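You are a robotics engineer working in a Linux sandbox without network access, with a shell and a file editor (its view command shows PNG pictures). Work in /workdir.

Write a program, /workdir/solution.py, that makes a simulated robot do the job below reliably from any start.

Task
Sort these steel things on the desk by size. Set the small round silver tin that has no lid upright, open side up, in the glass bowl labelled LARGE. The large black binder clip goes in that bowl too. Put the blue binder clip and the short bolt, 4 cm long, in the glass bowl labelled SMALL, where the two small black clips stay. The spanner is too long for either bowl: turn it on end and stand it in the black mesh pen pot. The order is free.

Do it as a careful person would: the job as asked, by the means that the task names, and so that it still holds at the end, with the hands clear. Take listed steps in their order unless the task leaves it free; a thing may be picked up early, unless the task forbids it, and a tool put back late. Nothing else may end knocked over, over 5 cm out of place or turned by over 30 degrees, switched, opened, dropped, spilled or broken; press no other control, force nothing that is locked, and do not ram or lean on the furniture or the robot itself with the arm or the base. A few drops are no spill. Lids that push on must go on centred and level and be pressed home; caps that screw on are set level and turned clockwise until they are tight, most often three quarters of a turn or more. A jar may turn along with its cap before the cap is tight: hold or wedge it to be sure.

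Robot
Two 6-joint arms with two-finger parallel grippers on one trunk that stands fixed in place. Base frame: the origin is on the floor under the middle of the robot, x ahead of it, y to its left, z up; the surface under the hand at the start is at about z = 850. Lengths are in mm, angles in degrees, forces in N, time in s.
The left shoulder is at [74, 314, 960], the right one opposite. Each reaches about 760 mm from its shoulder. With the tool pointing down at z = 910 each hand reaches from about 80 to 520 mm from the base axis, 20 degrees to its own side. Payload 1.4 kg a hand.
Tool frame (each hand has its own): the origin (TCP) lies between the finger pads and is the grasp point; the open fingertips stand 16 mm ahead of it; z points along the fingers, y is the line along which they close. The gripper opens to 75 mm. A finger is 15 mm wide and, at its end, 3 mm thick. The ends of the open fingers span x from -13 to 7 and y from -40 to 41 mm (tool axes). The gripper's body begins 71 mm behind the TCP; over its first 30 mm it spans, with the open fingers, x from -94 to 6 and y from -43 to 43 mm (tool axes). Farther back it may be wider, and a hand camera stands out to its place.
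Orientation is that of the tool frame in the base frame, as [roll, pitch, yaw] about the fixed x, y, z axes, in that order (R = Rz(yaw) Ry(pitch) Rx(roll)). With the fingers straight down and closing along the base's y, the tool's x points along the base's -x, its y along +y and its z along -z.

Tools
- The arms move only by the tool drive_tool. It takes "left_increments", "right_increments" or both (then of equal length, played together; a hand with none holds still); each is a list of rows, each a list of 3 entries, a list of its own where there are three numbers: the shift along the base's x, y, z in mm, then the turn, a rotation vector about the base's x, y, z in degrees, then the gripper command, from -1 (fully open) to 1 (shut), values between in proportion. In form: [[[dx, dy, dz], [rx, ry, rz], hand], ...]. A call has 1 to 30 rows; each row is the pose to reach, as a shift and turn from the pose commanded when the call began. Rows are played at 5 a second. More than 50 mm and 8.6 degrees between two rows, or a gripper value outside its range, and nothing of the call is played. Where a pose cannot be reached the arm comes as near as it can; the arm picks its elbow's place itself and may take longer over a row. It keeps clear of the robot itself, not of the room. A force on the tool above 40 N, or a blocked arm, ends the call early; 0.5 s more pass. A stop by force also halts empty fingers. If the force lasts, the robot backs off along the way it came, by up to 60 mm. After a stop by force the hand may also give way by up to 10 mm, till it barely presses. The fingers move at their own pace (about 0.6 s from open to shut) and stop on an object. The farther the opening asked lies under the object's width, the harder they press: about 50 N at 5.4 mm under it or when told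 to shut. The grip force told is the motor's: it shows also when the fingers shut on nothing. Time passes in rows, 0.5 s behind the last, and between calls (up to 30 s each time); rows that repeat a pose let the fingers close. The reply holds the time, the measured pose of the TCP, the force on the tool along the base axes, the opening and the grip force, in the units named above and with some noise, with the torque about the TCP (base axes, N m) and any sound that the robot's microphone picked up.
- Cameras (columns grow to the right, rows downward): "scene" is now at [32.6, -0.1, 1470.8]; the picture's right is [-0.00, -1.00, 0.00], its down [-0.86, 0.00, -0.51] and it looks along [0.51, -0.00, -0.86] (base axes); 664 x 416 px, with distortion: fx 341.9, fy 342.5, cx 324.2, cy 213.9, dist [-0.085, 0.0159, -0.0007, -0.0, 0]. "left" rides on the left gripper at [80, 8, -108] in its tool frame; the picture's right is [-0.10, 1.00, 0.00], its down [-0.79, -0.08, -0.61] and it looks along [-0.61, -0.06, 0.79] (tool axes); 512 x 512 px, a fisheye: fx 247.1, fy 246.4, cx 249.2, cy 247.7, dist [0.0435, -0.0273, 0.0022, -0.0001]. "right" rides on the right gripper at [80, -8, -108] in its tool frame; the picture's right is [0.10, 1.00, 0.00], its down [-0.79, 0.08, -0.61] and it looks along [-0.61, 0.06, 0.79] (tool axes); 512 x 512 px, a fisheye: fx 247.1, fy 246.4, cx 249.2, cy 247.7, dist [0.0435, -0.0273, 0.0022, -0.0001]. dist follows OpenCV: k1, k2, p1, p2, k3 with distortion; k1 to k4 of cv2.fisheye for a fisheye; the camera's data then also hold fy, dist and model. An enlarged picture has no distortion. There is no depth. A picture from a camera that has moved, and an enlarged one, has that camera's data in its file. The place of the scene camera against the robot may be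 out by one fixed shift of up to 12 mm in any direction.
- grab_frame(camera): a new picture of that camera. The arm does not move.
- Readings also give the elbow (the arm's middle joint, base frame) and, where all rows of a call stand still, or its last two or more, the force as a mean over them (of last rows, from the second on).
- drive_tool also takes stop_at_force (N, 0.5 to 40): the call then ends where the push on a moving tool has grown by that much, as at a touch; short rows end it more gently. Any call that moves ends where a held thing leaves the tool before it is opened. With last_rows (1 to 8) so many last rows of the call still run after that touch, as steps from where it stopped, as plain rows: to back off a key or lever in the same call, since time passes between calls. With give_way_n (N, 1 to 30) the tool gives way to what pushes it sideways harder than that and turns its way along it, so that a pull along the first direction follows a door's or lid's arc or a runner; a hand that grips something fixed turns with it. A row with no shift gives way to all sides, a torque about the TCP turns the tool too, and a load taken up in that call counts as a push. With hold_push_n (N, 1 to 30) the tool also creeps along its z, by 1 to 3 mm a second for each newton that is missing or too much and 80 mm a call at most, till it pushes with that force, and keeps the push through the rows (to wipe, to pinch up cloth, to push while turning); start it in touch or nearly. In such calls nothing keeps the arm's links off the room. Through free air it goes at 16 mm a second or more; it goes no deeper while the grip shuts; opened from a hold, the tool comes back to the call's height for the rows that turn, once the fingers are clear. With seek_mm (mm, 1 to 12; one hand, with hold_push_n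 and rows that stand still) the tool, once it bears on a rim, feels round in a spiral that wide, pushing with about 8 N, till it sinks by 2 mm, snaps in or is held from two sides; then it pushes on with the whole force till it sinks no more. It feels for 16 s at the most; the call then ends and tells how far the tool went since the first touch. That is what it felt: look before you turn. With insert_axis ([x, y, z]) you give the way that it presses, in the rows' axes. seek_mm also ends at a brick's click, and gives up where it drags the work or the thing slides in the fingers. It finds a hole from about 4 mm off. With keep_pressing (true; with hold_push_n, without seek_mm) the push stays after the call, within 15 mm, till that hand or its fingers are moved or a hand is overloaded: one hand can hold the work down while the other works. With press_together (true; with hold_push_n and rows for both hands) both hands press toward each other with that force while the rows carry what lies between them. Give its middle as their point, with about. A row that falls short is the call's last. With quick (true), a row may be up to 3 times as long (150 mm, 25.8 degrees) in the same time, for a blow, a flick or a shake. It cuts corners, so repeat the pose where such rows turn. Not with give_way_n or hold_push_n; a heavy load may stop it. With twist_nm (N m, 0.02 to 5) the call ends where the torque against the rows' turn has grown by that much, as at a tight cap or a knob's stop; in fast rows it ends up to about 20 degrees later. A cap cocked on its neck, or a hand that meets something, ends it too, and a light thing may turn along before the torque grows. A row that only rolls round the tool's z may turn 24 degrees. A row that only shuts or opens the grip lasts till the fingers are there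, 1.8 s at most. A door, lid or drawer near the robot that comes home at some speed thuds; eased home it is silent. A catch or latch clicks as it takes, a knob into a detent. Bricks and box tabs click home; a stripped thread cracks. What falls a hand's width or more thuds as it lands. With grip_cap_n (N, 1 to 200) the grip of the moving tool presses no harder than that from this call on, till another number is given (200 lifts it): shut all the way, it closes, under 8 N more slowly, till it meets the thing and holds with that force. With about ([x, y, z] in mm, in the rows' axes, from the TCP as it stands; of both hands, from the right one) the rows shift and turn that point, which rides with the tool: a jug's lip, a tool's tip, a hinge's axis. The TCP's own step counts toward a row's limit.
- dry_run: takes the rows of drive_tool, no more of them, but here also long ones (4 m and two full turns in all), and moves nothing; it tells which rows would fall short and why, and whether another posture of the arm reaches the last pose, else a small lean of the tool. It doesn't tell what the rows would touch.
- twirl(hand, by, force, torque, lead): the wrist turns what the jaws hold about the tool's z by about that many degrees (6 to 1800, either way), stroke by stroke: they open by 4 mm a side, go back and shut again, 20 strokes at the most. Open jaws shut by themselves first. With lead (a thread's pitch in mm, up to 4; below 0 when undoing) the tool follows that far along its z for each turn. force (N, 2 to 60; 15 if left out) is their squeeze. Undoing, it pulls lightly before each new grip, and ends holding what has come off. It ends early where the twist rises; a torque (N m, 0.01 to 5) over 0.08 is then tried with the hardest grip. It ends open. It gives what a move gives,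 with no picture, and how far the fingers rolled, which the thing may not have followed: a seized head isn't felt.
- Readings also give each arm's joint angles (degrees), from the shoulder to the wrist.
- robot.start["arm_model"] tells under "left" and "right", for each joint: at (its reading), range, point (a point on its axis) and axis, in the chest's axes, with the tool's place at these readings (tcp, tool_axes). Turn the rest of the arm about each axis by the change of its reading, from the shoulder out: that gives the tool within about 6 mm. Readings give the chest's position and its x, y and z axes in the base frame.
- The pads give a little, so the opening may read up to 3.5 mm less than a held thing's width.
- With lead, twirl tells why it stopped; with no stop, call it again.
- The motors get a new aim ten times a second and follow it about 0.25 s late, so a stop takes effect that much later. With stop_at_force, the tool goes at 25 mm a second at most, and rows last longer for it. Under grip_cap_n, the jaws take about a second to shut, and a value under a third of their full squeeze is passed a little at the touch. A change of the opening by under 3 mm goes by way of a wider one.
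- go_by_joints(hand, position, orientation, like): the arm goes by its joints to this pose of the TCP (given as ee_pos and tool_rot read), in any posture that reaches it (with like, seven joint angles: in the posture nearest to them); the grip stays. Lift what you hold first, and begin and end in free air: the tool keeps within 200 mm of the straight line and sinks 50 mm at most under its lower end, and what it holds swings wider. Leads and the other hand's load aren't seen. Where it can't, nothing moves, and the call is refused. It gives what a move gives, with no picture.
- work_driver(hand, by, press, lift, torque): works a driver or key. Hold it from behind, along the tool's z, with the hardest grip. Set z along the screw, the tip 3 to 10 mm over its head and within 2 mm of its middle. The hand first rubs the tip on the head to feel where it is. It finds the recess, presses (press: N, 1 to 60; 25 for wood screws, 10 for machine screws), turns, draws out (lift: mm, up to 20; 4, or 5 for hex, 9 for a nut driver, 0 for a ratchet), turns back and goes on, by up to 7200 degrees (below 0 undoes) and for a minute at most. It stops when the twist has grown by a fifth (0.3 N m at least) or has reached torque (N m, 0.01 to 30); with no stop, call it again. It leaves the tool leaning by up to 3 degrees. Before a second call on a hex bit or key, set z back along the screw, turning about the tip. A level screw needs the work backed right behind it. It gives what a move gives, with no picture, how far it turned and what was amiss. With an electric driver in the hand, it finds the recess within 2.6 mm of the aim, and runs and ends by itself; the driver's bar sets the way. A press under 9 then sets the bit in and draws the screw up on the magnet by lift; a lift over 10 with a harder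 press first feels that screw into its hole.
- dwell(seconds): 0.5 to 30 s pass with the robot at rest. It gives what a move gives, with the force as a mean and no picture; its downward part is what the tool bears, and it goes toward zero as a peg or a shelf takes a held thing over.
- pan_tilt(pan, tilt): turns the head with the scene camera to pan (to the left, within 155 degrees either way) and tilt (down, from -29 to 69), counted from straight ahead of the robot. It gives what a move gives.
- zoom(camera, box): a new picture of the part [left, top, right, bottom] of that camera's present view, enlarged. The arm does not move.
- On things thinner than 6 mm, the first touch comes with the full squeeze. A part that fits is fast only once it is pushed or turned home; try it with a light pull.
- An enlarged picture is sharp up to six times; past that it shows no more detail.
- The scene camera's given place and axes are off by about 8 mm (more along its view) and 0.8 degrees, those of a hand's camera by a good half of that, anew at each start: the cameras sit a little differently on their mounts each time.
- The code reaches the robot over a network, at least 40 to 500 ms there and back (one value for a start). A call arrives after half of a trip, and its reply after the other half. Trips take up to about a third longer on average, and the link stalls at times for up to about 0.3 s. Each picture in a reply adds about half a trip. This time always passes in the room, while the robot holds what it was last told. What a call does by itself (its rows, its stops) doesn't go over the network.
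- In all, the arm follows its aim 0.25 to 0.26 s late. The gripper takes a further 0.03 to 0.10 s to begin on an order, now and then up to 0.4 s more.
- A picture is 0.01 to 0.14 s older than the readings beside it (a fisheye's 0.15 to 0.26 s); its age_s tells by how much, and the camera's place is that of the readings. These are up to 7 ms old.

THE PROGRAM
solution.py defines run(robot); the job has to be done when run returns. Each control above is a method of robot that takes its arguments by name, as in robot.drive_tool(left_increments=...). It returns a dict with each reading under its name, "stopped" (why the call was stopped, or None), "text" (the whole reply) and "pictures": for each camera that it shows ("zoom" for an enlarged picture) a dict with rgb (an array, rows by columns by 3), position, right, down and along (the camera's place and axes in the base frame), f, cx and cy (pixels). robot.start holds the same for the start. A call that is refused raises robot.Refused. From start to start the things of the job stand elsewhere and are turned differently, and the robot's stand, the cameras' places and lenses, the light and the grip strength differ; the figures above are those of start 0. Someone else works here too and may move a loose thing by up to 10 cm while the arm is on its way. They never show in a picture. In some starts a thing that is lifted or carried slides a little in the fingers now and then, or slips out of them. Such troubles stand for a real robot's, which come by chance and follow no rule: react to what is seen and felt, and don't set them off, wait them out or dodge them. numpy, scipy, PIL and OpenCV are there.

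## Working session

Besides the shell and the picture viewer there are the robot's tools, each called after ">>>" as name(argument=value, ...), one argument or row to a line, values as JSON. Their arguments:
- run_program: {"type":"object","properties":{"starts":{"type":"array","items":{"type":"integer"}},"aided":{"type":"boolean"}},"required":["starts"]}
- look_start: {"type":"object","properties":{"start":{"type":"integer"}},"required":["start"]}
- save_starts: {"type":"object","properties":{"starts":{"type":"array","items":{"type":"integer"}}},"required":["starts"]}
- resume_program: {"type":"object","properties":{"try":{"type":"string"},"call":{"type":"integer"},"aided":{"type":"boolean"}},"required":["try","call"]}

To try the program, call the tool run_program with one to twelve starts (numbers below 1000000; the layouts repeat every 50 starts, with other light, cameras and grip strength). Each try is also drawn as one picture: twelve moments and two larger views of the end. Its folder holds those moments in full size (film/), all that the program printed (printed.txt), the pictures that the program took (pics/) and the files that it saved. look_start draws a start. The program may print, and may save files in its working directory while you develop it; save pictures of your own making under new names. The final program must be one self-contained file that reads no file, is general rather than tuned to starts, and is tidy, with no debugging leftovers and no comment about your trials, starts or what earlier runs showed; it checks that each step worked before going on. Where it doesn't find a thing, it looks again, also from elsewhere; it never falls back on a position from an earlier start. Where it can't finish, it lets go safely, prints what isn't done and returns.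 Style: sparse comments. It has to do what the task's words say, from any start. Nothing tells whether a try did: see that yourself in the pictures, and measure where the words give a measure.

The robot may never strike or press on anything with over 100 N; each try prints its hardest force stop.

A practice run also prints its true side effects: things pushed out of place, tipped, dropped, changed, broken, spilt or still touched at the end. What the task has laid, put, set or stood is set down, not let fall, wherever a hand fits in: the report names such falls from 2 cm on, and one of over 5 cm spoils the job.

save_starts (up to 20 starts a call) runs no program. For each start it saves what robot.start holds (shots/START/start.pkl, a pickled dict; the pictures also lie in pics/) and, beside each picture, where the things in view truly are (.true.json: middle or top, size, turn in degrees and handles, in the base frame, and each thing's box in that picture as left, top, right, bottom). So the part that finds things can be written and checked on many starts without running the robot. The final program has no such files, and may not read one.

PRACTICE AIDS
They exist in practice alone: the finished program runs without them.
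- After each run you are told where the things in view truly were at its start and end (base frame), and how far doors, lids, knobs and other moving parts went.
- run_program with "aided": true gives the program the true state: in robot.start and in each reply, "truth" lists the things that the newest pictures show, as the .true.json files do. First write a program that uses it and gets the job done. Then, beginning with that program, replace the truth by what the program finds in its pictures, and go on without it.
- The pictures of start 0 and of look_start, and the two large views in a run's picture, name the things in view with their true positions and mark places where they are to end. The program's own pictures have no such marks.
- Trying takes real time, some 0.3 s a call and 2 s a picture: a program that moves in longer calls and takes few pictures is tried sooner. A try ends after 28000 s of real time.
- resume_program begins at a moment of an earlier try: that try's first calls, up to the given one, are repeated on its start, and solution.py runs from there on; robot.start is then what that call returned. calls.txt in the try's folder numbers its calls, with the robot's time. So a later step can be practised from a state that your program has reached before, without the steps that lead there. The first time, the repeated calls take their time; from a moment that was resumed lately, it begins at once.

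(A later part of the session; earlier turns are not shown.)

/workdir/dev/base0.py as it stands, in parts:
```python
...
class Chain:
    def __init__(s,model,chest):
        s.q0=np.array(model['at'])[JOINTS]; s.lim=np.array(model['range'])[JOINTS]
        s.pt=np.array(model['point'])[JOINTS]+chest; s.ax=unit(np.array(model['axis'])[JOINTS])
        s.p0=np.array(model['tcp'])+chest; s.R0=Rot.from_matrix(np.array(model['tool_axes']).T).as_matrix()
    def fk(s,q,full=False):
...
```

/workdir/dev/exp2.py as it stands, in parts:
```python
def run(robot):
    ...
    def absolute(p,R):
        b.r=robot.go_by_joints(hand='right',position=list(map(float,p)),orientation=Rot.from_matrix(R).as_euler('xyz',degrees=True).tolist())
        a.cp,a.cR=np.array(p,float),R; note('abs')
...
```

View /workdir/v/a.png

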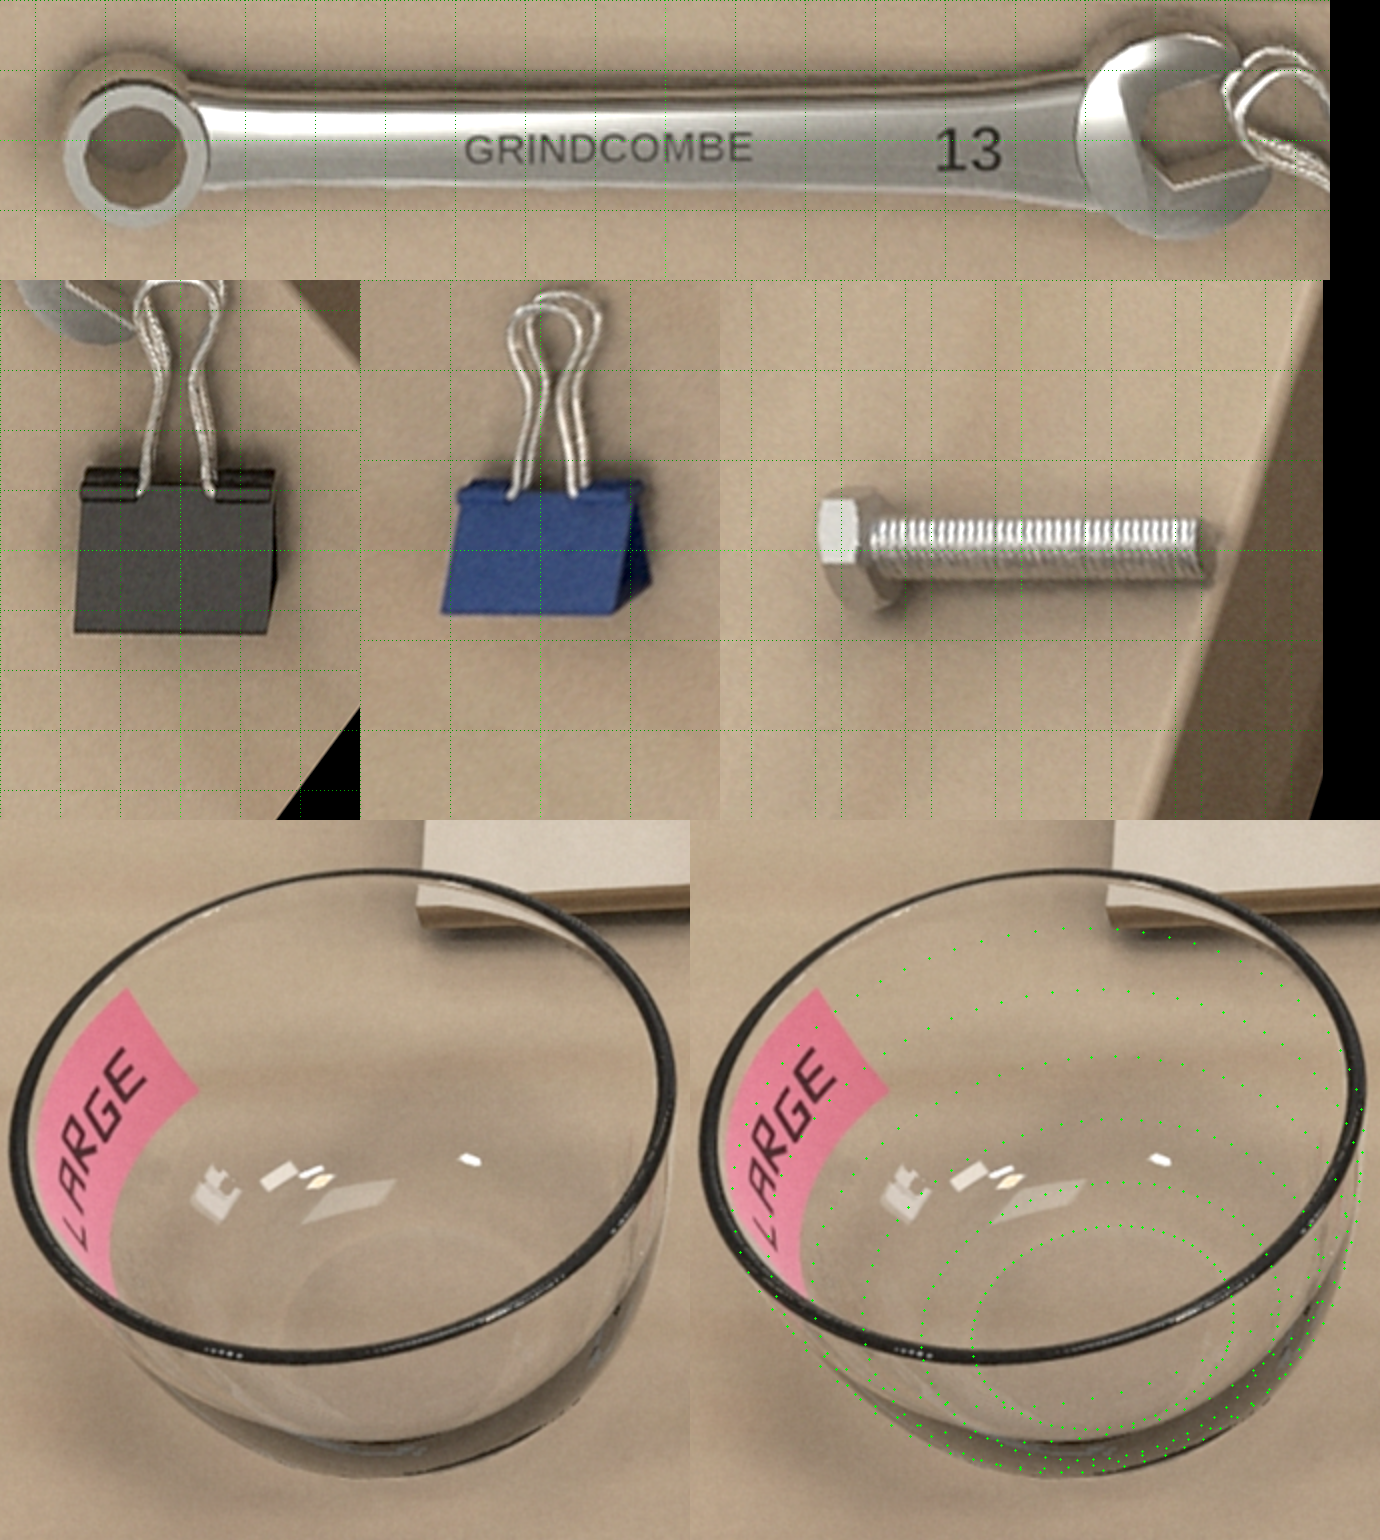

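```bash
mkdir -p /workdir/src; cd /workdir; cat > src/p1_geom.py <<'E'
"""Sorts the steel things on the desk into the two glass bowls and the pen pot.

The scene camera maps the desk. Each arm is calibrated against that map with its hand camera,
grasps and set-downs are planned over a height map, and every step is checked by sight or touch.
Lengths are in mm and angles in degrees.
"""
import copy
import itertools

import cv2
import numpy as np
from scipy.ndimage import gaussian_filter1d, map_coordinates
from scipy.optimize import least_squares
from scipy.spatial.transform import Rotation

DESK = 850.0
UP = np.array([0.0, 0.0, 1.0])
DOWNWARD = np.diag([-1.0, 1.0, -1.0])
JOINTS = [0, 1, 3, 4, 5, 6]
STROKE = 75.0


class Setback(Exception):
    """A step did not work out; the job goes on from a new look at the desk."""


# ---------------------------------------------------------------- geometry

def unit(v):
    v = np.asarray(v, float)
    return v / (np.linalg.norm(v, axis=-1, keepdims=True) + 1e-12)


def turn(vector):
    return Rotation.from_rotvec(np.asarray(vector, float), degrees=True).as_matrix()


def turn_between(to, start):
    return Rotation.from_matrix(to @ np.swapaxes(start, -1, -2)).as_rotvec(degrees=True)


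def attitude(yaw, pitch=0.0, roll=0.0):
    """Tool axes with the fingers leaning by pitch toward the heading yaw and by roll to its left."""
    angles = np.stack(np.broadcast_arrays(yaw, -np.asarray(pitch, float), roll), -1)
    return Rotation.from_euler("ZYX", angles, degrees=True).as_matrix() @ DOWNWARD


def combinations(*values):
    return np.array(list(itertools.product(*values)), float).T


def circle(centre, radius, count=24):
    angle = np.arange(count) * 2 * np.pi / count
    return np.asarray(centre, float) + radius * np.stack([np.cos(angle), np.sin(angle), 0 * angle], 1)


def drum(x, y, radius, bottom, top):
    return np.vstack([circle([x, y, bottom], radius), circle([x, y, top], radius)])


def block(xs, ys, zs):
    return combinations(xs, ys, zs).T


def along(start, end, spacing):
    count = int(np.linalg.norm(np.subtract(end, start)) / spacing) + 2
    return np.linspace(start, end, count)


def blur(image, sigma):
    return cv2.GaussianBlur(image, (0, 0), sigma)


def grow(mask, radius):
    size = 2 * int(round(radius)) + 1
    return cv2.dilate(mask.astype(np.uint8), cv2.getStructuringElement(cv2.MORPH_ELLIPSE, (size, size))) > 0


def fill_hull(image, pixels, value):
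    hull = cv2.convexHull(np.round(np.clip(pixels, -3000, 5000) * 16).astype(np.int32))
    cv2.fillConvexPoly(image, hull, value, shift=4)


def cast(points, eye, height=DESK):
    """Where the rays from eye through the points meet a level plane."""
    drop = np.maximum(eye[2] - points[..., 2:], 0.08 * (eye[2] - height))
    return eye + (points - eye) * (eye[2] - height) / drop


class Grid:
    """A level raster whose columns run along x and rows along y."""

    def __init__(self, low, high, step):
        self.low, self.step = np.array(low[:2], float), step
        self.shape = tuple(np.round((np.array(high[:2]) - self.low)[::-1] / step).astype(int) + 1)

    @classmethod
    def around(cls, centre, reach, step):
        reach = np.ceil(reach / step) * step
        return cls(np.subtract(centre[:2], reach), np.add(centre[:2], reach), step)

    def points(self, height=DESK):
        rows, columns = np.indices(self.shape, np.float32)
        return np.dstack([self.low[0] + columns * self.step, self.low[1] + rows * self.step, 0 * rows + height])

    def cells(self, points):
        return (points[..., :2] - self.low) / self.step

    def place(self, cell):
        return np.append(self.low + np.asarray(cell) * self.step, DESK)

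    def cover(self, hulls):
        mask = np.zeros(self.shape, np.uint8)
        for points in hulls:
            fill_hull(mask, self.cells(points), 1)
        return mask > 0

    def read(self, image, points):
        cells = np.rint(self.cells(points)).astype(np.int32)
        return image[np.clip(cells[..., 1], 0, self.shape[0] - 1), np.clip(cells[..., 0], 0, self.shape[1] - 1)]


class Chain:
    """The nominal kinematics of one arm, for many postures at once."""

    def __init__(self, model, chest):
        self.start = np.array(model["at"])[JOINTS]
        self.limits = np.array(model["range"])[JOINTS]
        self.pivots = np.array(model["point"])[JOINTS] + chest
        self.axes = unit(np.array(model["axis"])[JOINTS])
        self.tcp = np.array(model["tcp"]) + chest
        self.tool = Rotation.from_matrix(np.array(model["tool_axes"]).T).as_matrix()

    def forward(self, q):
        q = np.atleast_2d(q)
        rotation, shift = np.tile(np.eye(3), (len(q), 1, 1)), np.zeros((len(q), 3))
        pivots, axes = [], []
        for joint in range(6):
            pivots.append(rotation @ self.pivots[joint] + shift)
            axes.append(rotation @ self.axes[joint])
            rotation = rotation @ turn((q[:, joint] - self.start[joint])[:, None] * self.axes[joint])
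            shift = pivots[-1] - rotation @ self.pivots[joint]
        return rotation @ self.tcp + shift, rotation @ self.tool, np.stack(pivots, 1), np.stack(axes, 1)

    def seed(self, p, R):
        radial = unit((p + R @ WRIST - self.pivots[0]) * [1, 1, 0])
        lean = np.degrees(np.arctan2((R[:, :, 2] * radial).sum(1), -R[:, 2, 2]))
        q = np.tile([0.0, 30.0, 75.0, 75.0, 90.0, 0.0], (len(p), 1))
        q[:, 0] = np.degrees(np.arctan2(radial[:, 1], radial[:, 0])) * self.axes[0, 2]
        q[:, 3] -= lean
        for joint, axis in ((4, 2), (5, 0)):
            _, now, _, axes = self.forward(q)
            have, want = now[:, :, axis], R[:, :, axis]
            q[:, joint] += np.degrees(np.arctan2((np.cross(have, want) * axes[:, joint]).sum(1), (have * want).sum(1)))
        return q

    def inverse(self, p, R, seed=None):
        """Joint angles for the poses, and how far each one falls short."""
        p, R = np.reshape(p, (-1, 3)), np.reshape(R, (-1, 3, 3))
        count = max(len(p), len(R))
        p, R = np.broadcast_to(p, (count, 3)), np.broadcast_to(R, (count, 3, 3))
        q = self.seed(p, R) if seed is None else np.array(np.broadcast_to(seed, (count, 6)))
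        for _ in range(14):
            q = np.clip(q, *self.limits.T)
            at, tool, pivots, axes = self.forward(q)
            error = np.hstack([p - at, 4 * turn_between(R, tool)])
            if np.abs(error).max() < 0.01:
                break
            slope = np.concatenate([np.radians(np.cross(axes, at[:, None] - pivots)), 4 * axes], 2)
            step = np.linalg.solve(slope @ slope.transpose(0, 2, 1) + 0.02 * np.eye(6), slope @ error[..., None])[..., 0]
            q = q + step * np.minimum(1, 25 / (np.abs(step).max(1, keepdims=True) + 1e-9))
        return np.clip(q, *self.limits.T), np.linalg.norm(error, axis=1)


# ---------------------------------------------------------------- shapes

WRIST = np.array([-44.0, 0.0, -166.5])
FINGERTIP = np.array([6.7, 0.0, 15.0])


def finger_section(depth, opening, side):
    """The corners of one finger's cross section, at a depth behind its tip."""
    back = np.interp(depth, [0, 53, 76], [-4, -58, -94])
    thick = np.interp(depth, [0, 25, 70], [3, 7, 27])
    rib = max(back, -18)
    outline = [(7, 0), (7, thick), (rib, thick if rib > back else 3 + 0.12 * depth), (back, 3 + 0.12 * depth), (back, 0)]
    return np.array([(x, side * (opening / 2 + y), 16 - depth) for x, y in outline])


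def hand_hulls(opening):
    fingers = [np.vstack([finger_section(depth, opening, side) for depth in span])
               for side in (-1, 1) for span in ((0, 25), (25, 53), (53, 80))]
    return fingers + [block((-94, 7), (-opening / 2 - 28, opening / 2 + 28), (-62, -76)),
                      block((-94, 7), (-44, 44), (-66, -92)), drum(-44, 0, 30, -90, -140)]


def hand_points(opening):
    """Points on the outside of the gripper, its camera and the wrist, in the tool frame."""
    points = []
    for side, depth in itertools.product((-1, 1), (0, 4, 9, 15, 21, 27, 33, 39, 45, 51, 58, 66, 76)):
        corners = finger_section(depth, opening, side)
        points += [along(a, b, 9)[:-1] for a, b in zip(corners[:-1], corners[1:])] + [corners[-1:]]
    points.append(block(np.linspace(-94, 7, 7), np.linspace(-44, 44, 6), (-66, -92)))
    points += [circle([-44, 0, z], 34, 10) for z in (-110, -135, -160, -185)]
    points.append(block(np.linspace(-5, 70, 8), (-9, 9), (-109, -121)))
    points.append(block((69, 85, 101), (-20, 0, 20), (-97, -113, -129)))
    return np.unique(np.vstack(points).round(1), axis=0).astype(np.float32)


class Shape:
    """A thing as convex parts, in a frame on the desk whose y is the line it is gripped along."""

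    def __init__(self, colour, parts, width, grips, wires=(), faces=(), holes=()):
        self.colour, self.parts, self.width, self.grips = colour, parts, width, grips
        self.wires, self.faces, self.holes = wires, faces, holes
        self.height = max(part[:, 2].max() for part in parts)
        corners = [along(a, b, 5) for part in parts if len(part) == 8 for a, b in itertools.combinations(part, 2)]
        corners += list(parts) + [along(a, b, 4) for wire in wires for a, b in zip(wire[:-1], wire[1:])]
        points = np.vstack(corners)
        self.points = points[np.unique(np.round(points / 4), axis=0, return_index=True)[1]].astype(np.float32)
        self.reach = np.linalg.norm(points[:, :2], axis=1).max()


def binder_clip(colour, scale):
    body = np.vstack([block([-10.5], (-16, 16), (0, 14)), block([11.5], (-16, 16), (3.5, 9))])
    half = np.array([(11, 5.5), (28, 2.6), (38, 6.8), (43, 4.8), (45, 0)])
    loop = np.vstack([half, half[-2::-1] * [1, -1]])
    wires = [np.column_stack([loop, np.interp(loop[:, 0], (11, 45), heights)]) for heights in ((8, 7), (4, 1))]
    return Shape(colour, [body * scale], 32 * scale, [-3 * scale], [wire * scale for wire in wires])


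def rod(start, end, radius, height):
    return drum(0, 0, radius, start, end)[:, [2, 0, 1]] + [0, 0, height]


SHAPES = {
    "tin": Shape("steel", [drum(0, 0, 20, 0, 19)], 40, [0], faces=[circle([0, 0, 19], 19.3)]),
    "large clip": binder_clip("dark", 1.0),
    "blue clip": binder_clip("blue", 0.6),
    "bolt": Shape("steel", [rod(-21, -15.5, 6.4, 6)] + [rod(x, x + 12, 3.6, 5) for x in (-15.5, -3.5, 8.5)], 7.2, [0, 5]),
    "spanner": Shape("steel", [drum(-76.5, 0, 10.3, 0, 9), block((-68, 36), (-6.3, 6.3), (2, 6.5)),
                               np.vstack([block([36], (-6.4, 6.4), (2, 6.5)), block([61], (-8.6, 8.6), (2, 6.5))]),
                               drum(73, 0, 14.3, 1, 7)], 12.6, [-48, -40, 36, 44],
                     holes=[drum(-76.5, 0, 6, 5, 9), block((67, 90), (-6, 6), (1, 7))]),
}

# rim: radius, height above the desk, and the width of the dark line it draws
RIMS = {"bowl": (51.05, 54.5, 3.0), "pot": (38.5, 94.5, 4.5)}
# radius against height of the surface that is met from above
PROFILES = {"bowl": ([0, 22, 30, 37, 43, 47, 49, 49.5, 53], [6, 6, 7.5, 12, 20, 31, 43, 56, 56]),
            "pot": ([0, 35, 35.5, 41], [3, 3, 98, 98])}


class Thing:
    def __init__(self, kind, at, yaw=0.0, score=0.0):
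        self.kind, self.at, self.yaw, self.score = kind, np.array(at, float), yaw, score

    def placed(self, points):
        return points @ turn(self.yaw * UP).T + self.at

    def hulls(self):
        if self.kind in PROFILES:
            radii, heights = PROFILES[self.kind]
            foot = 45 if self.kind == "bowl" else radii[-1]
            return [np.vstack([circle(self.at, foot), circle(self.at + heights[-1] * UP, radii[-1])])]
        shape = SHAPES[self.kind]
        return [self.placed(part) for part in (*shape.parts, *shape.wires)]
E
cat > src/p2_vision.py <<'E'


# ---------------------------------------------------------------- vision

class View:
    """A picture with its camera; blind marks the pixels that do not show the room."""

    def __init__(self, picture):
        self.rgb = picture["rgb"]
        self.eye = np.array(picture["position"], float)
        axes = np.column_stack([picture["right"], picture["down"], picture["along"]])
        self.axes = Rotation.from_matrix(axes).as_matrix()
        self.focal = np.array([picture["f"], picture.get("fy", picture["f"])], float)
        self.middle = np.array([picture["cx"], picture["cy"]], float)
        self.lens = np.array(picture.get("dist", np.zeros(5)), float)
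        self.fisheye = picture.get("model") == "fisheye"
        self.bright = np.log(self.rgb.mean(2, dtype=np.float32) + 8)
        self.blind = np.zeros(self.bright.shape, np.uint8)
        if self.fisheye:
            inside = np.zeros_like(self.blind)
            fill_hull(inside, np.argwhere(blur(self.bright, 2) > np.log(40))[:, ::-1], 1)
            self.blind[grow(inside == 0, 6)] = 1

    def moved(self, error, pivot=None):
        """The same picture with its camera shifted by error[:3] and turned by error[3:]."""
        pivot = self.eye if pivot is None else pivot
        other, rotation = copy.copy(self), turn(error[3:])
        other.eye, other.axes = pivot + error[:3] + rotation @ (self.eye - pivot), rotation @ self.axes
        return other

    def project(self, points):
        local, k = (points - self.eye) @ self.axes, self.lens
        if self.fisheye:
            radius = np.hypot(local[..., 0], local[..., 1]) + 1e-9
            angle = np.arctan2(radius, local[..., 2])
            a2 = np.minimum(angle, 1.25) ** 2
            flat = local[..., :2] * (angle * (1 + a2 * (k[0] + a2 * (k[1] + a2 * (k[2] + a2 * k[3])))) / radius)[..., None]
        else:
            flat = local[..., :2] / np.maximum(local[..., 2:], 1e-3)
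            if k.any():
                r2 = np.minimum((flat ** 2).sum(-1, keepdims=True), 2.5)
                flat = flat * (1 + r2 * (k[0] + r2 * k[1]) + 2 * (flat @ k[3:1:-1])[..., None]) + r2 * k[3:1:-1]
        return flat * self.focal + self.middle

    def hide(self, hulls, margin):
        mask = np.zeros_like(self.blind)
        for points in hulls:
            dense = np.vstack([points, (points[:, None] + points[None]).reshape(-1, 3) / 2])
            dense = dense[unit(dense - self.eye) @ self.axes[:, 2] > 0.2]
            if len(dense):
                fill_hull(mask, self.project(dense), 1)
        self.blind = self.blind | grow(mask, margin)

    def shows(self, pixels):
        return map_coordinates(self.blind, [pixels[..., 1], pixels[..., 0]], order=0, cval=1) == 0

    def flatten(self, grid, height=DESK):
        """The picture laid onto a level plane, and where that is valid."""
        points = grid.points(height)
        pixels = self.project(points).astype(np.float32)
        shrink = grid.step * self.focal[0] / np.linalg.norm(points.mean((0, 1)) - self.eye)
        source = self.rgb.astype(np.float32)
        rgb = cv2.remap(blur(source, 0.35 * shrink) if shrink > 1.3 else source, pixels, None, cv2.INTER_LINEAR)
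        valid = cv2.remap(self.blind, pixels, None, cv2.INTER_NEAREST, borderValue=1) == 0
        return rgb, ~grow(~valid, 1) & (unit(points - self.eye)[..., 2] < -0.2)


def smooth_over(image, weight, sigma):
    """A wide blur that leaves out the pixels without weight."""
    size, shrink = weight.shape[::-1], max(1.0, sigma / 3)
    small = tuple(max(2, int(n / shrink)) for n in size)
    stack = np.dstack([image * (weight[..., None] if image.ndim == 3 else weight), weight]).astype(np.float32)
    stack = blur(cv2.resize(stack, small, interpolation=cv2.INTER_AREA), sigma / shrink)
    mean = image[weight > 0].mean(0) if weight.any() else 0
    result = cv2.resize((stack[..., :-1] + 1e-3 * mean) / (stack[..., -1:] + 1e-3), size, interpolation=cv2.INTER_LINEAR)
    return result.astype(np.float32)


def edge_field(image, floor):
    """Edge strength and direction, the same for light on dark as for dark on light."""
    gx, gy = (cv2.Sobel(image, cv2.CV_32F, *order, scale=0.125) for order in ((1, 0), (0, 1)))
    return np.dstack([gx * gx - gy * gy, 2 * gx * gy]) / (gx * gx + gy * gy + floor ** 2)[..., None]


class Plan:
    """A top view that tells how each pixel stands out from the wood around it."""

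    def __init__(self, grid, rgb, valid, eye):
        self.grid, self.rgb, self.valid, self.eye = grid, rgb, valid, eye
        log = np.log(rgb + 6)
        self.bright = log.mean(2)
        tone = np.dstack([self.bright, blur(log[..., 2] - log[..., 0], 0.6 / grid.step),
                          blur(log[..., 0] - log[..., 1], 0.6 / grid.step)])
        warm = valid & (tone[..., 1] <= np.percentile(tone[valid][:, 1], 60)) if valid.any() else ~valid
        wood = np.median(tone[warm], 0)
        for limit in (0.13, 0.08, 0.07):
            off = np.abs(tone - wood)
            wood = smooth_over(tone, valid & (off[..., 0] < 0.45) & (off[..., 1:].max(2) < limit), 14 / grid.step)
        light, cool, red = np.moveaxis(tone - wood, 2, 0)
        dark = np.clip((-light - 0.4) / 0.35, 0, 1)
        grey = np.maximum(np.clip((cool - 0.05) / 0.1, 0, 1), np.clip((light - 0.15) / 0.15, 0, 1))
        blue = np.clip((tone[..., 1] - 0.2) / 0.3, 0, 1) * np.clip((cool - 0.5) / 0.2, 0, 1)
        self.layers = {"dark": dark * (1 - blue), "blue": blue, "pink": np.clip((red - 0.2) / 0.1, 0, 1),
                       "steel": grey * (1 - blue) * np.clip((light + 1.2) / 0.3, 0, 1)}
        self.layers["any"] = np.maximum.reduce([dark, grey, self.layers["pink"]])

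    @classmethod
    def of(cls, view, centre, reach, step, height=DESK):
        grid = Grid.around(centre, reach, step)
        return cls(grid, *view.flatten(grid, height), view.eye)

    def exclude(self, hulls, margin):
        self.valid = self.valid & ~grow(self.grid.cover(cast(h, self.eye) for h in hulls), margin / self.grid.step)


def stencil(thing, eye, step):
    """Masks of how the thing looks from eye on a raster centred on it."""
    shape = SHAPES[thing.kind]
    flat = [[cast(thing.placed(points), eye) for points in group]
            for group in (shape.parts, shape.wires, shape.faces, shape.holes)]
    reach = np.abs(np.vstack(sum(flat, []))[:, :2] - thing.at[:2]).max(0) + 5
    grid = Grid.around(thing.at, reach, step)
    body, face, hole = (grid.cover(flat[k]) for k in (0, 2, 3))
    wire = np.zeros(grid.shape, np.uint8)
    cv2.polylines(wire, [np.round(grid.cells(w) * 16).astype(np.int32) for w in flat[1]], False, 1,
                  max(1, round(1.2 / step)), shift=4)
    wire = (wire > 0) & ~body
    border = grow(body, 3.5 / step) & ~grow(body, 0.6 / step) & ~grow(wire, 1.5 / step) & ~hole
    edges = edge_field(blur((body * 1.0 + face).astype(np.float32), max(0.7, 0.6 / step)), 0.15 * step) * ~hole[..., None]
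    return body & ~hole, border, wire, edges.astype(np.float32)


def match(plan, kind, centre, shift, yaws):
    """The best fit of a thing's outline within shift of centre, over the given headings."""
    grid, shape = plan.grid, SHAPES[kind]
    margin = int((shape.reach + 6 * shape.height + shift + 12) / grid.step)
    middle = np.rint(grid.cells(centre)).astype(int)
    window = np.float32([[1, 0, margin - middle[0]], [0, 1, margin - middle[1]]])

    def crop(image):
        return cv2.warpAffine(image.astype(np.float32), window, (2 * margin + 1,) * 2, flags=cv2.INTER_NEAREST)

    valid = crop(plan.valid)
    colour, anything = crop(plan.layers[shape.colour]) * valid, crop(plan.layers["any"]) * valid
    edges = edge_field(blur(crop(plan.bright), max(0.7, 0.5 / grid.step)), 0.04 * grid.step)
    edges = (edges * ~grow(valid == 0, 2)[..., None]).astype(np.float32)
    span, best = int(np.ceil(shift / grid.step)), Thing(kind, centre, 0.0, -1.0)

    def total(image, mask):
        rows, columns = mask.shape[0] // 2 + span, mask.shape[1] // 2 + span
        part = image[margin - rows:margin + rows + 1, margin - columns:margin + columns + 1]
        return cv2.matchTemplate(part, mask.astype(np.float32), cv2.TM_CCORR)

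    for yaw in yaws:
        body, border, wire, outline = stencil(Thing(kind, grid.place(middle), yaw), plan.eye, grid.step)
        if max(body.shape) // 2 + span > margin:
            continue
        seen = total(valid, body) / body.sum()
        share = np.maximum(seen, 0.6)
        score = total(colour, body) / (share * body.sum())
        score -= total(colour, border) / np.maximum(total(valid, border), 0.3 * border.sum())
        score += total(edges, outline) / (share * np.linalg.norm(outline, axis=2).sum())
        if wire.any():
            score += 0.3 * (total(anything, wire) + 0.3 * total(1 - valid, wire)) / wire.sum() - 0.2
        _, top, _, cell = cv2.minMaxLoc(score / 2)
        if top > best.score:
            best = Thing(kind, grid.place(middle + np.array(cell) - span), yaw, top)
            best.seen = seen[cell[1], cell[0]]
    return best


def headings(kind, around=0.0, span=180.0, fineness=1.0):
    if kind == "tin":
        return [0.0]
    step = fineness * 150 / SHAPES[kind].reach
    count = int(np.ceil(span / step))
    return around + np.arange(-count, count + (span < 180)) * span / count


def refine(view, guess, shift, span, others=()):
    """Measures a thing near a guess of its place."""
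    shape = SHAPES[guess.kind]
    reach = shape.reach + shift + 2 * shape.height + 25
    for step, fineness in ((1.0, 1.0), (0.5, 0.25)):
        plan = Plan.of(view, guess.at, reach, step)
        plan.exclude([hull for other in others for hull in other.hulls()], 1)
        guess = match(plan, guess.kind, guess.at, shift, headings(guess.kind, guess.yaw, span, fineness))
        shift, span = 2.5, 200 / shape.reach
    return guess


def search(plan, kind):
    """Likely places of a thing anywhere in a plan, the best first."""
    shape, step = SHAPES[kind], plan.grid.step
    area = stencil(Thing(kind, DESK * UP), 1e4 * UP, 1.0)[0].sum()
    mask = ((plan.layers[shape.colour] > 0.5) & plan.valid).astype(np.uint8)
    count, _, stats, _ = cv2.connectedComponentsWithStats(cv2.morphologyEx(mask, cv2.MORPH_CLOSE, np.ones((5, 5))))
    found = []
    for left, top, width, height, size in stats[1:]:
        if 0.2 * area < size * step ** 2 < area + 4500 and max(width, height) * step < 300:
            centre = plan.grid.place([left + width / 2, top + height / 2])
            spare = max(width, height) * step / 2 - (shape.reach if kind == "spanner" else 0)
            found.append(match(plan, kind, centre, abs(spare) + 12, headings(kind, fineness=2)))
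    return sorted(found, key=lambda thing: -thing.score)


def rim_points(view, vessel, reach, count=90):
    """Where the dark line of a rim lies: model points, pixels, normals, and the share in view."""
    radius, height, width = RIMS[vessel.kind]
    points = circle(vessel.at + height * UP, radius, count)
    pixels = view.project(points)
    tangent = unit(np.roll(pixels, -1, 0) - np.roll(pixels, 1, 0))
    normal = tangent[:, ::-1] * [1, -1]
    scale = view.focal[0] / np.linalg.norm(points.mean(0) - view.eye)
    line, reach = max(width * scale, 1.6), max(reach * scale, 1.5)
    flank = int(round(2 * line))
    offsets = np.arange(-int(2 * reach) - flank - 1, int(2 * reach) + flank + 2) / 2
    probes = pixels[:, None] + offsets[:, None] * normal[:, None]
    profile = np.mean([map_coordinates(view.bright, np.moveaxis(probes + k * tangent[:, None], 2, 0)[::-1],
                                       order=1, mode="nearest") for k in (-1, 0, 1)], 0)
    profile = gaussian_filter1d(profile, line / 2, axis=1)
    before, after = profile[:, :-2 * flank], profile[:, 2 * flank:]
    depth = 0.6 * np.minimum(before, after) + 0.2 * (before + after) - profile[:, flank:-flank]
    peak = depth[:, 1:-1].argmax(1) + 1
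    a, b, c = (depth[np.arange(count), peak + k] for k in (-1, 0, 1))
    offset = offsets[flank + peak] + 0.25 * np.clip((a - c) / (a - 2 * b + c - 1e-9), -1, 1)
    visible = view.shows(probes[:, [0, len(offsets) // 2, -1]]).all(1) & (view.eye[2] > points[0, 2] + 10)
    good = visible & (b > 0.12) & (b >= np.maximum(a, c))
    return points[good], (pixels + offset[:, None] * normal)[good], normal[good] / scale, visible.mean()


def fit_rim(view, vessel, reaches=(8, 4, 2, 2)):
    """The vessel moved onto its rim in the picture; its score is the share of the visible rim found."""
    vessel = Thing(vessel.kind, vessel.at)
    for reach in reaches:
        points, pixels, normals, vessel.seen = rim_points(view, vessel, reach)
        if len(points) < 10:
            vessel.score = 0.0
            return vessel
        centre = vessel.at + RIMS[vessel.kind][1] * UP

        def misfit(x):
            moved = points + [x[0], x[1], 0] + (points - centre) * x[2] / 50
            return np.append(((view.project(moved) - pixels) * normals).sum(1), x * [0.02, 0.02, 0.5])

        fit = least_squares(misfit, np.zeros(3), loss="cauchy", f_scale=reach / 4)
        vessel.at = vessel.at + [*fit.x[:2], 0]
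        vessel.score = (np.abs(fit.fun[:-3]) < 1.2).sum() / (90 * vessel.seen)
    return vessel


def find_rims(plan, kind, count):
    """Candidate places of a kind of vessel, from the round dark lines in a plan."""
    radius, height, width = RIMS[kind]
    step, zoom = plan.grid.step, (plan.eye[2] - DESK) / (plan.eye[2] - DESK - height)
    size = 2 * int(width * zoom / step) + 3
    lines = np.minimum(cv2.morphologyEx(plan.bright, cv2.MORPH_BLACKHAT, np.ones((size, size))), 0.5) * plan.valid
    rows, columns = np.indices((2 * int((radius * zoom + 14) / step) + 1,) * 2)
    distance = np.hypot(rows - rows.mean(), columns - columns.mean()) * step
    votes = np.full(lines.shape, -1, np.float32)
    for stretch in (0.955, 0.97, 0.985, 1.0, 1.015, 1.03, 1.045):
        off = distance - radius * zoom * stretch
        ring, outside = np.abs(off) < 1.2, np.abs(off - 6) < 1.5
        votes = np.maximum(votes, cv2.filter2D(lines, -1, (ring / ring.sum() - outside / outside.sum()).astype(np.float32)))
    found = []
    for _ in range(count):
        cell = cv2.minMaxLoc(votes)[3]
        cv2.circle(votes, cell, int(25 / step), -1, -1)
        found.append(Thing(kind, cast(plan.grid.place(cell), plan.eye, DESK + height) - height * UP))
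    return found


def grain(bright, mask, scale):
    """Band-passed brightness with its contrast evened out."""
    mask = mask.astype(np.float32)
    near, far = (blur(bright * mask, s) / (blur(mask, s) + 1e-4) for s in (scale, 3.5 * scale))
    detail = (near - far) * mask
    return detail / np.sqrt(blur(detail * detail, 4 * scale) + 0.006 ** 2)


class Atlas:
    """The desk as the scene camera sees it, against which the hand cameras are placed."""

    def __init__(self, plan, desk, vessels):
        self.plan, self.vessels = plan, vessels
        self.bright = blur(plan.bright, 0.8)
        self.usable = plan.valid & desk
        self.wood = self.usable & ~grow((blur(plan.layers["any"], 1.0) > 0.4) & ~grow(~desk, 16), 4)

    def patch(self, view, step, flat_only, reach=330):
        """The map and the picture on one raster, and where the two can be compared."""
        centre = view.eye + unit(view.axes[:, 2] * [1, 1, 0]) * 60
        grid = Grid.around(centre, min(reach, 2.2 * (view.eye[2] - DESK) + 40), step)
        points = grid.points()
        rgb, mask = view.flatten(grid)
        mask &= unit(points - view.eye)[..., 2] < -0.38
        cells = self.plan.grid.cells(points).astype(np.float32)
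        known = (self.wood if flat_only else self.usable).astype(np.uint8)
        if flat_only and mask.sum() > 100:
            odd = Plan(grid, rgb, mask, view.eye).layers["any"] > 0.5
            mask &= ~grow(odd & (self.plan.grid.read(self.inland, points)), 4 / step)
        raised = [cast(hull, eye) for v in self.vessels for hull in v.hulls() for eye in (view.eye, self.plan.eye)]
        known = (cv2.remap(known, cells, None, cv2.INTER_NEAREST) > 0) & ~grow(grid.cover(raised), 6 / step)
        return points, cv2.remap(self.bright, cells, None, cv2.INTER_LINEAR), np.log(rgb + 6).mean(2), known, mask
E
```

```text
(no output)
```

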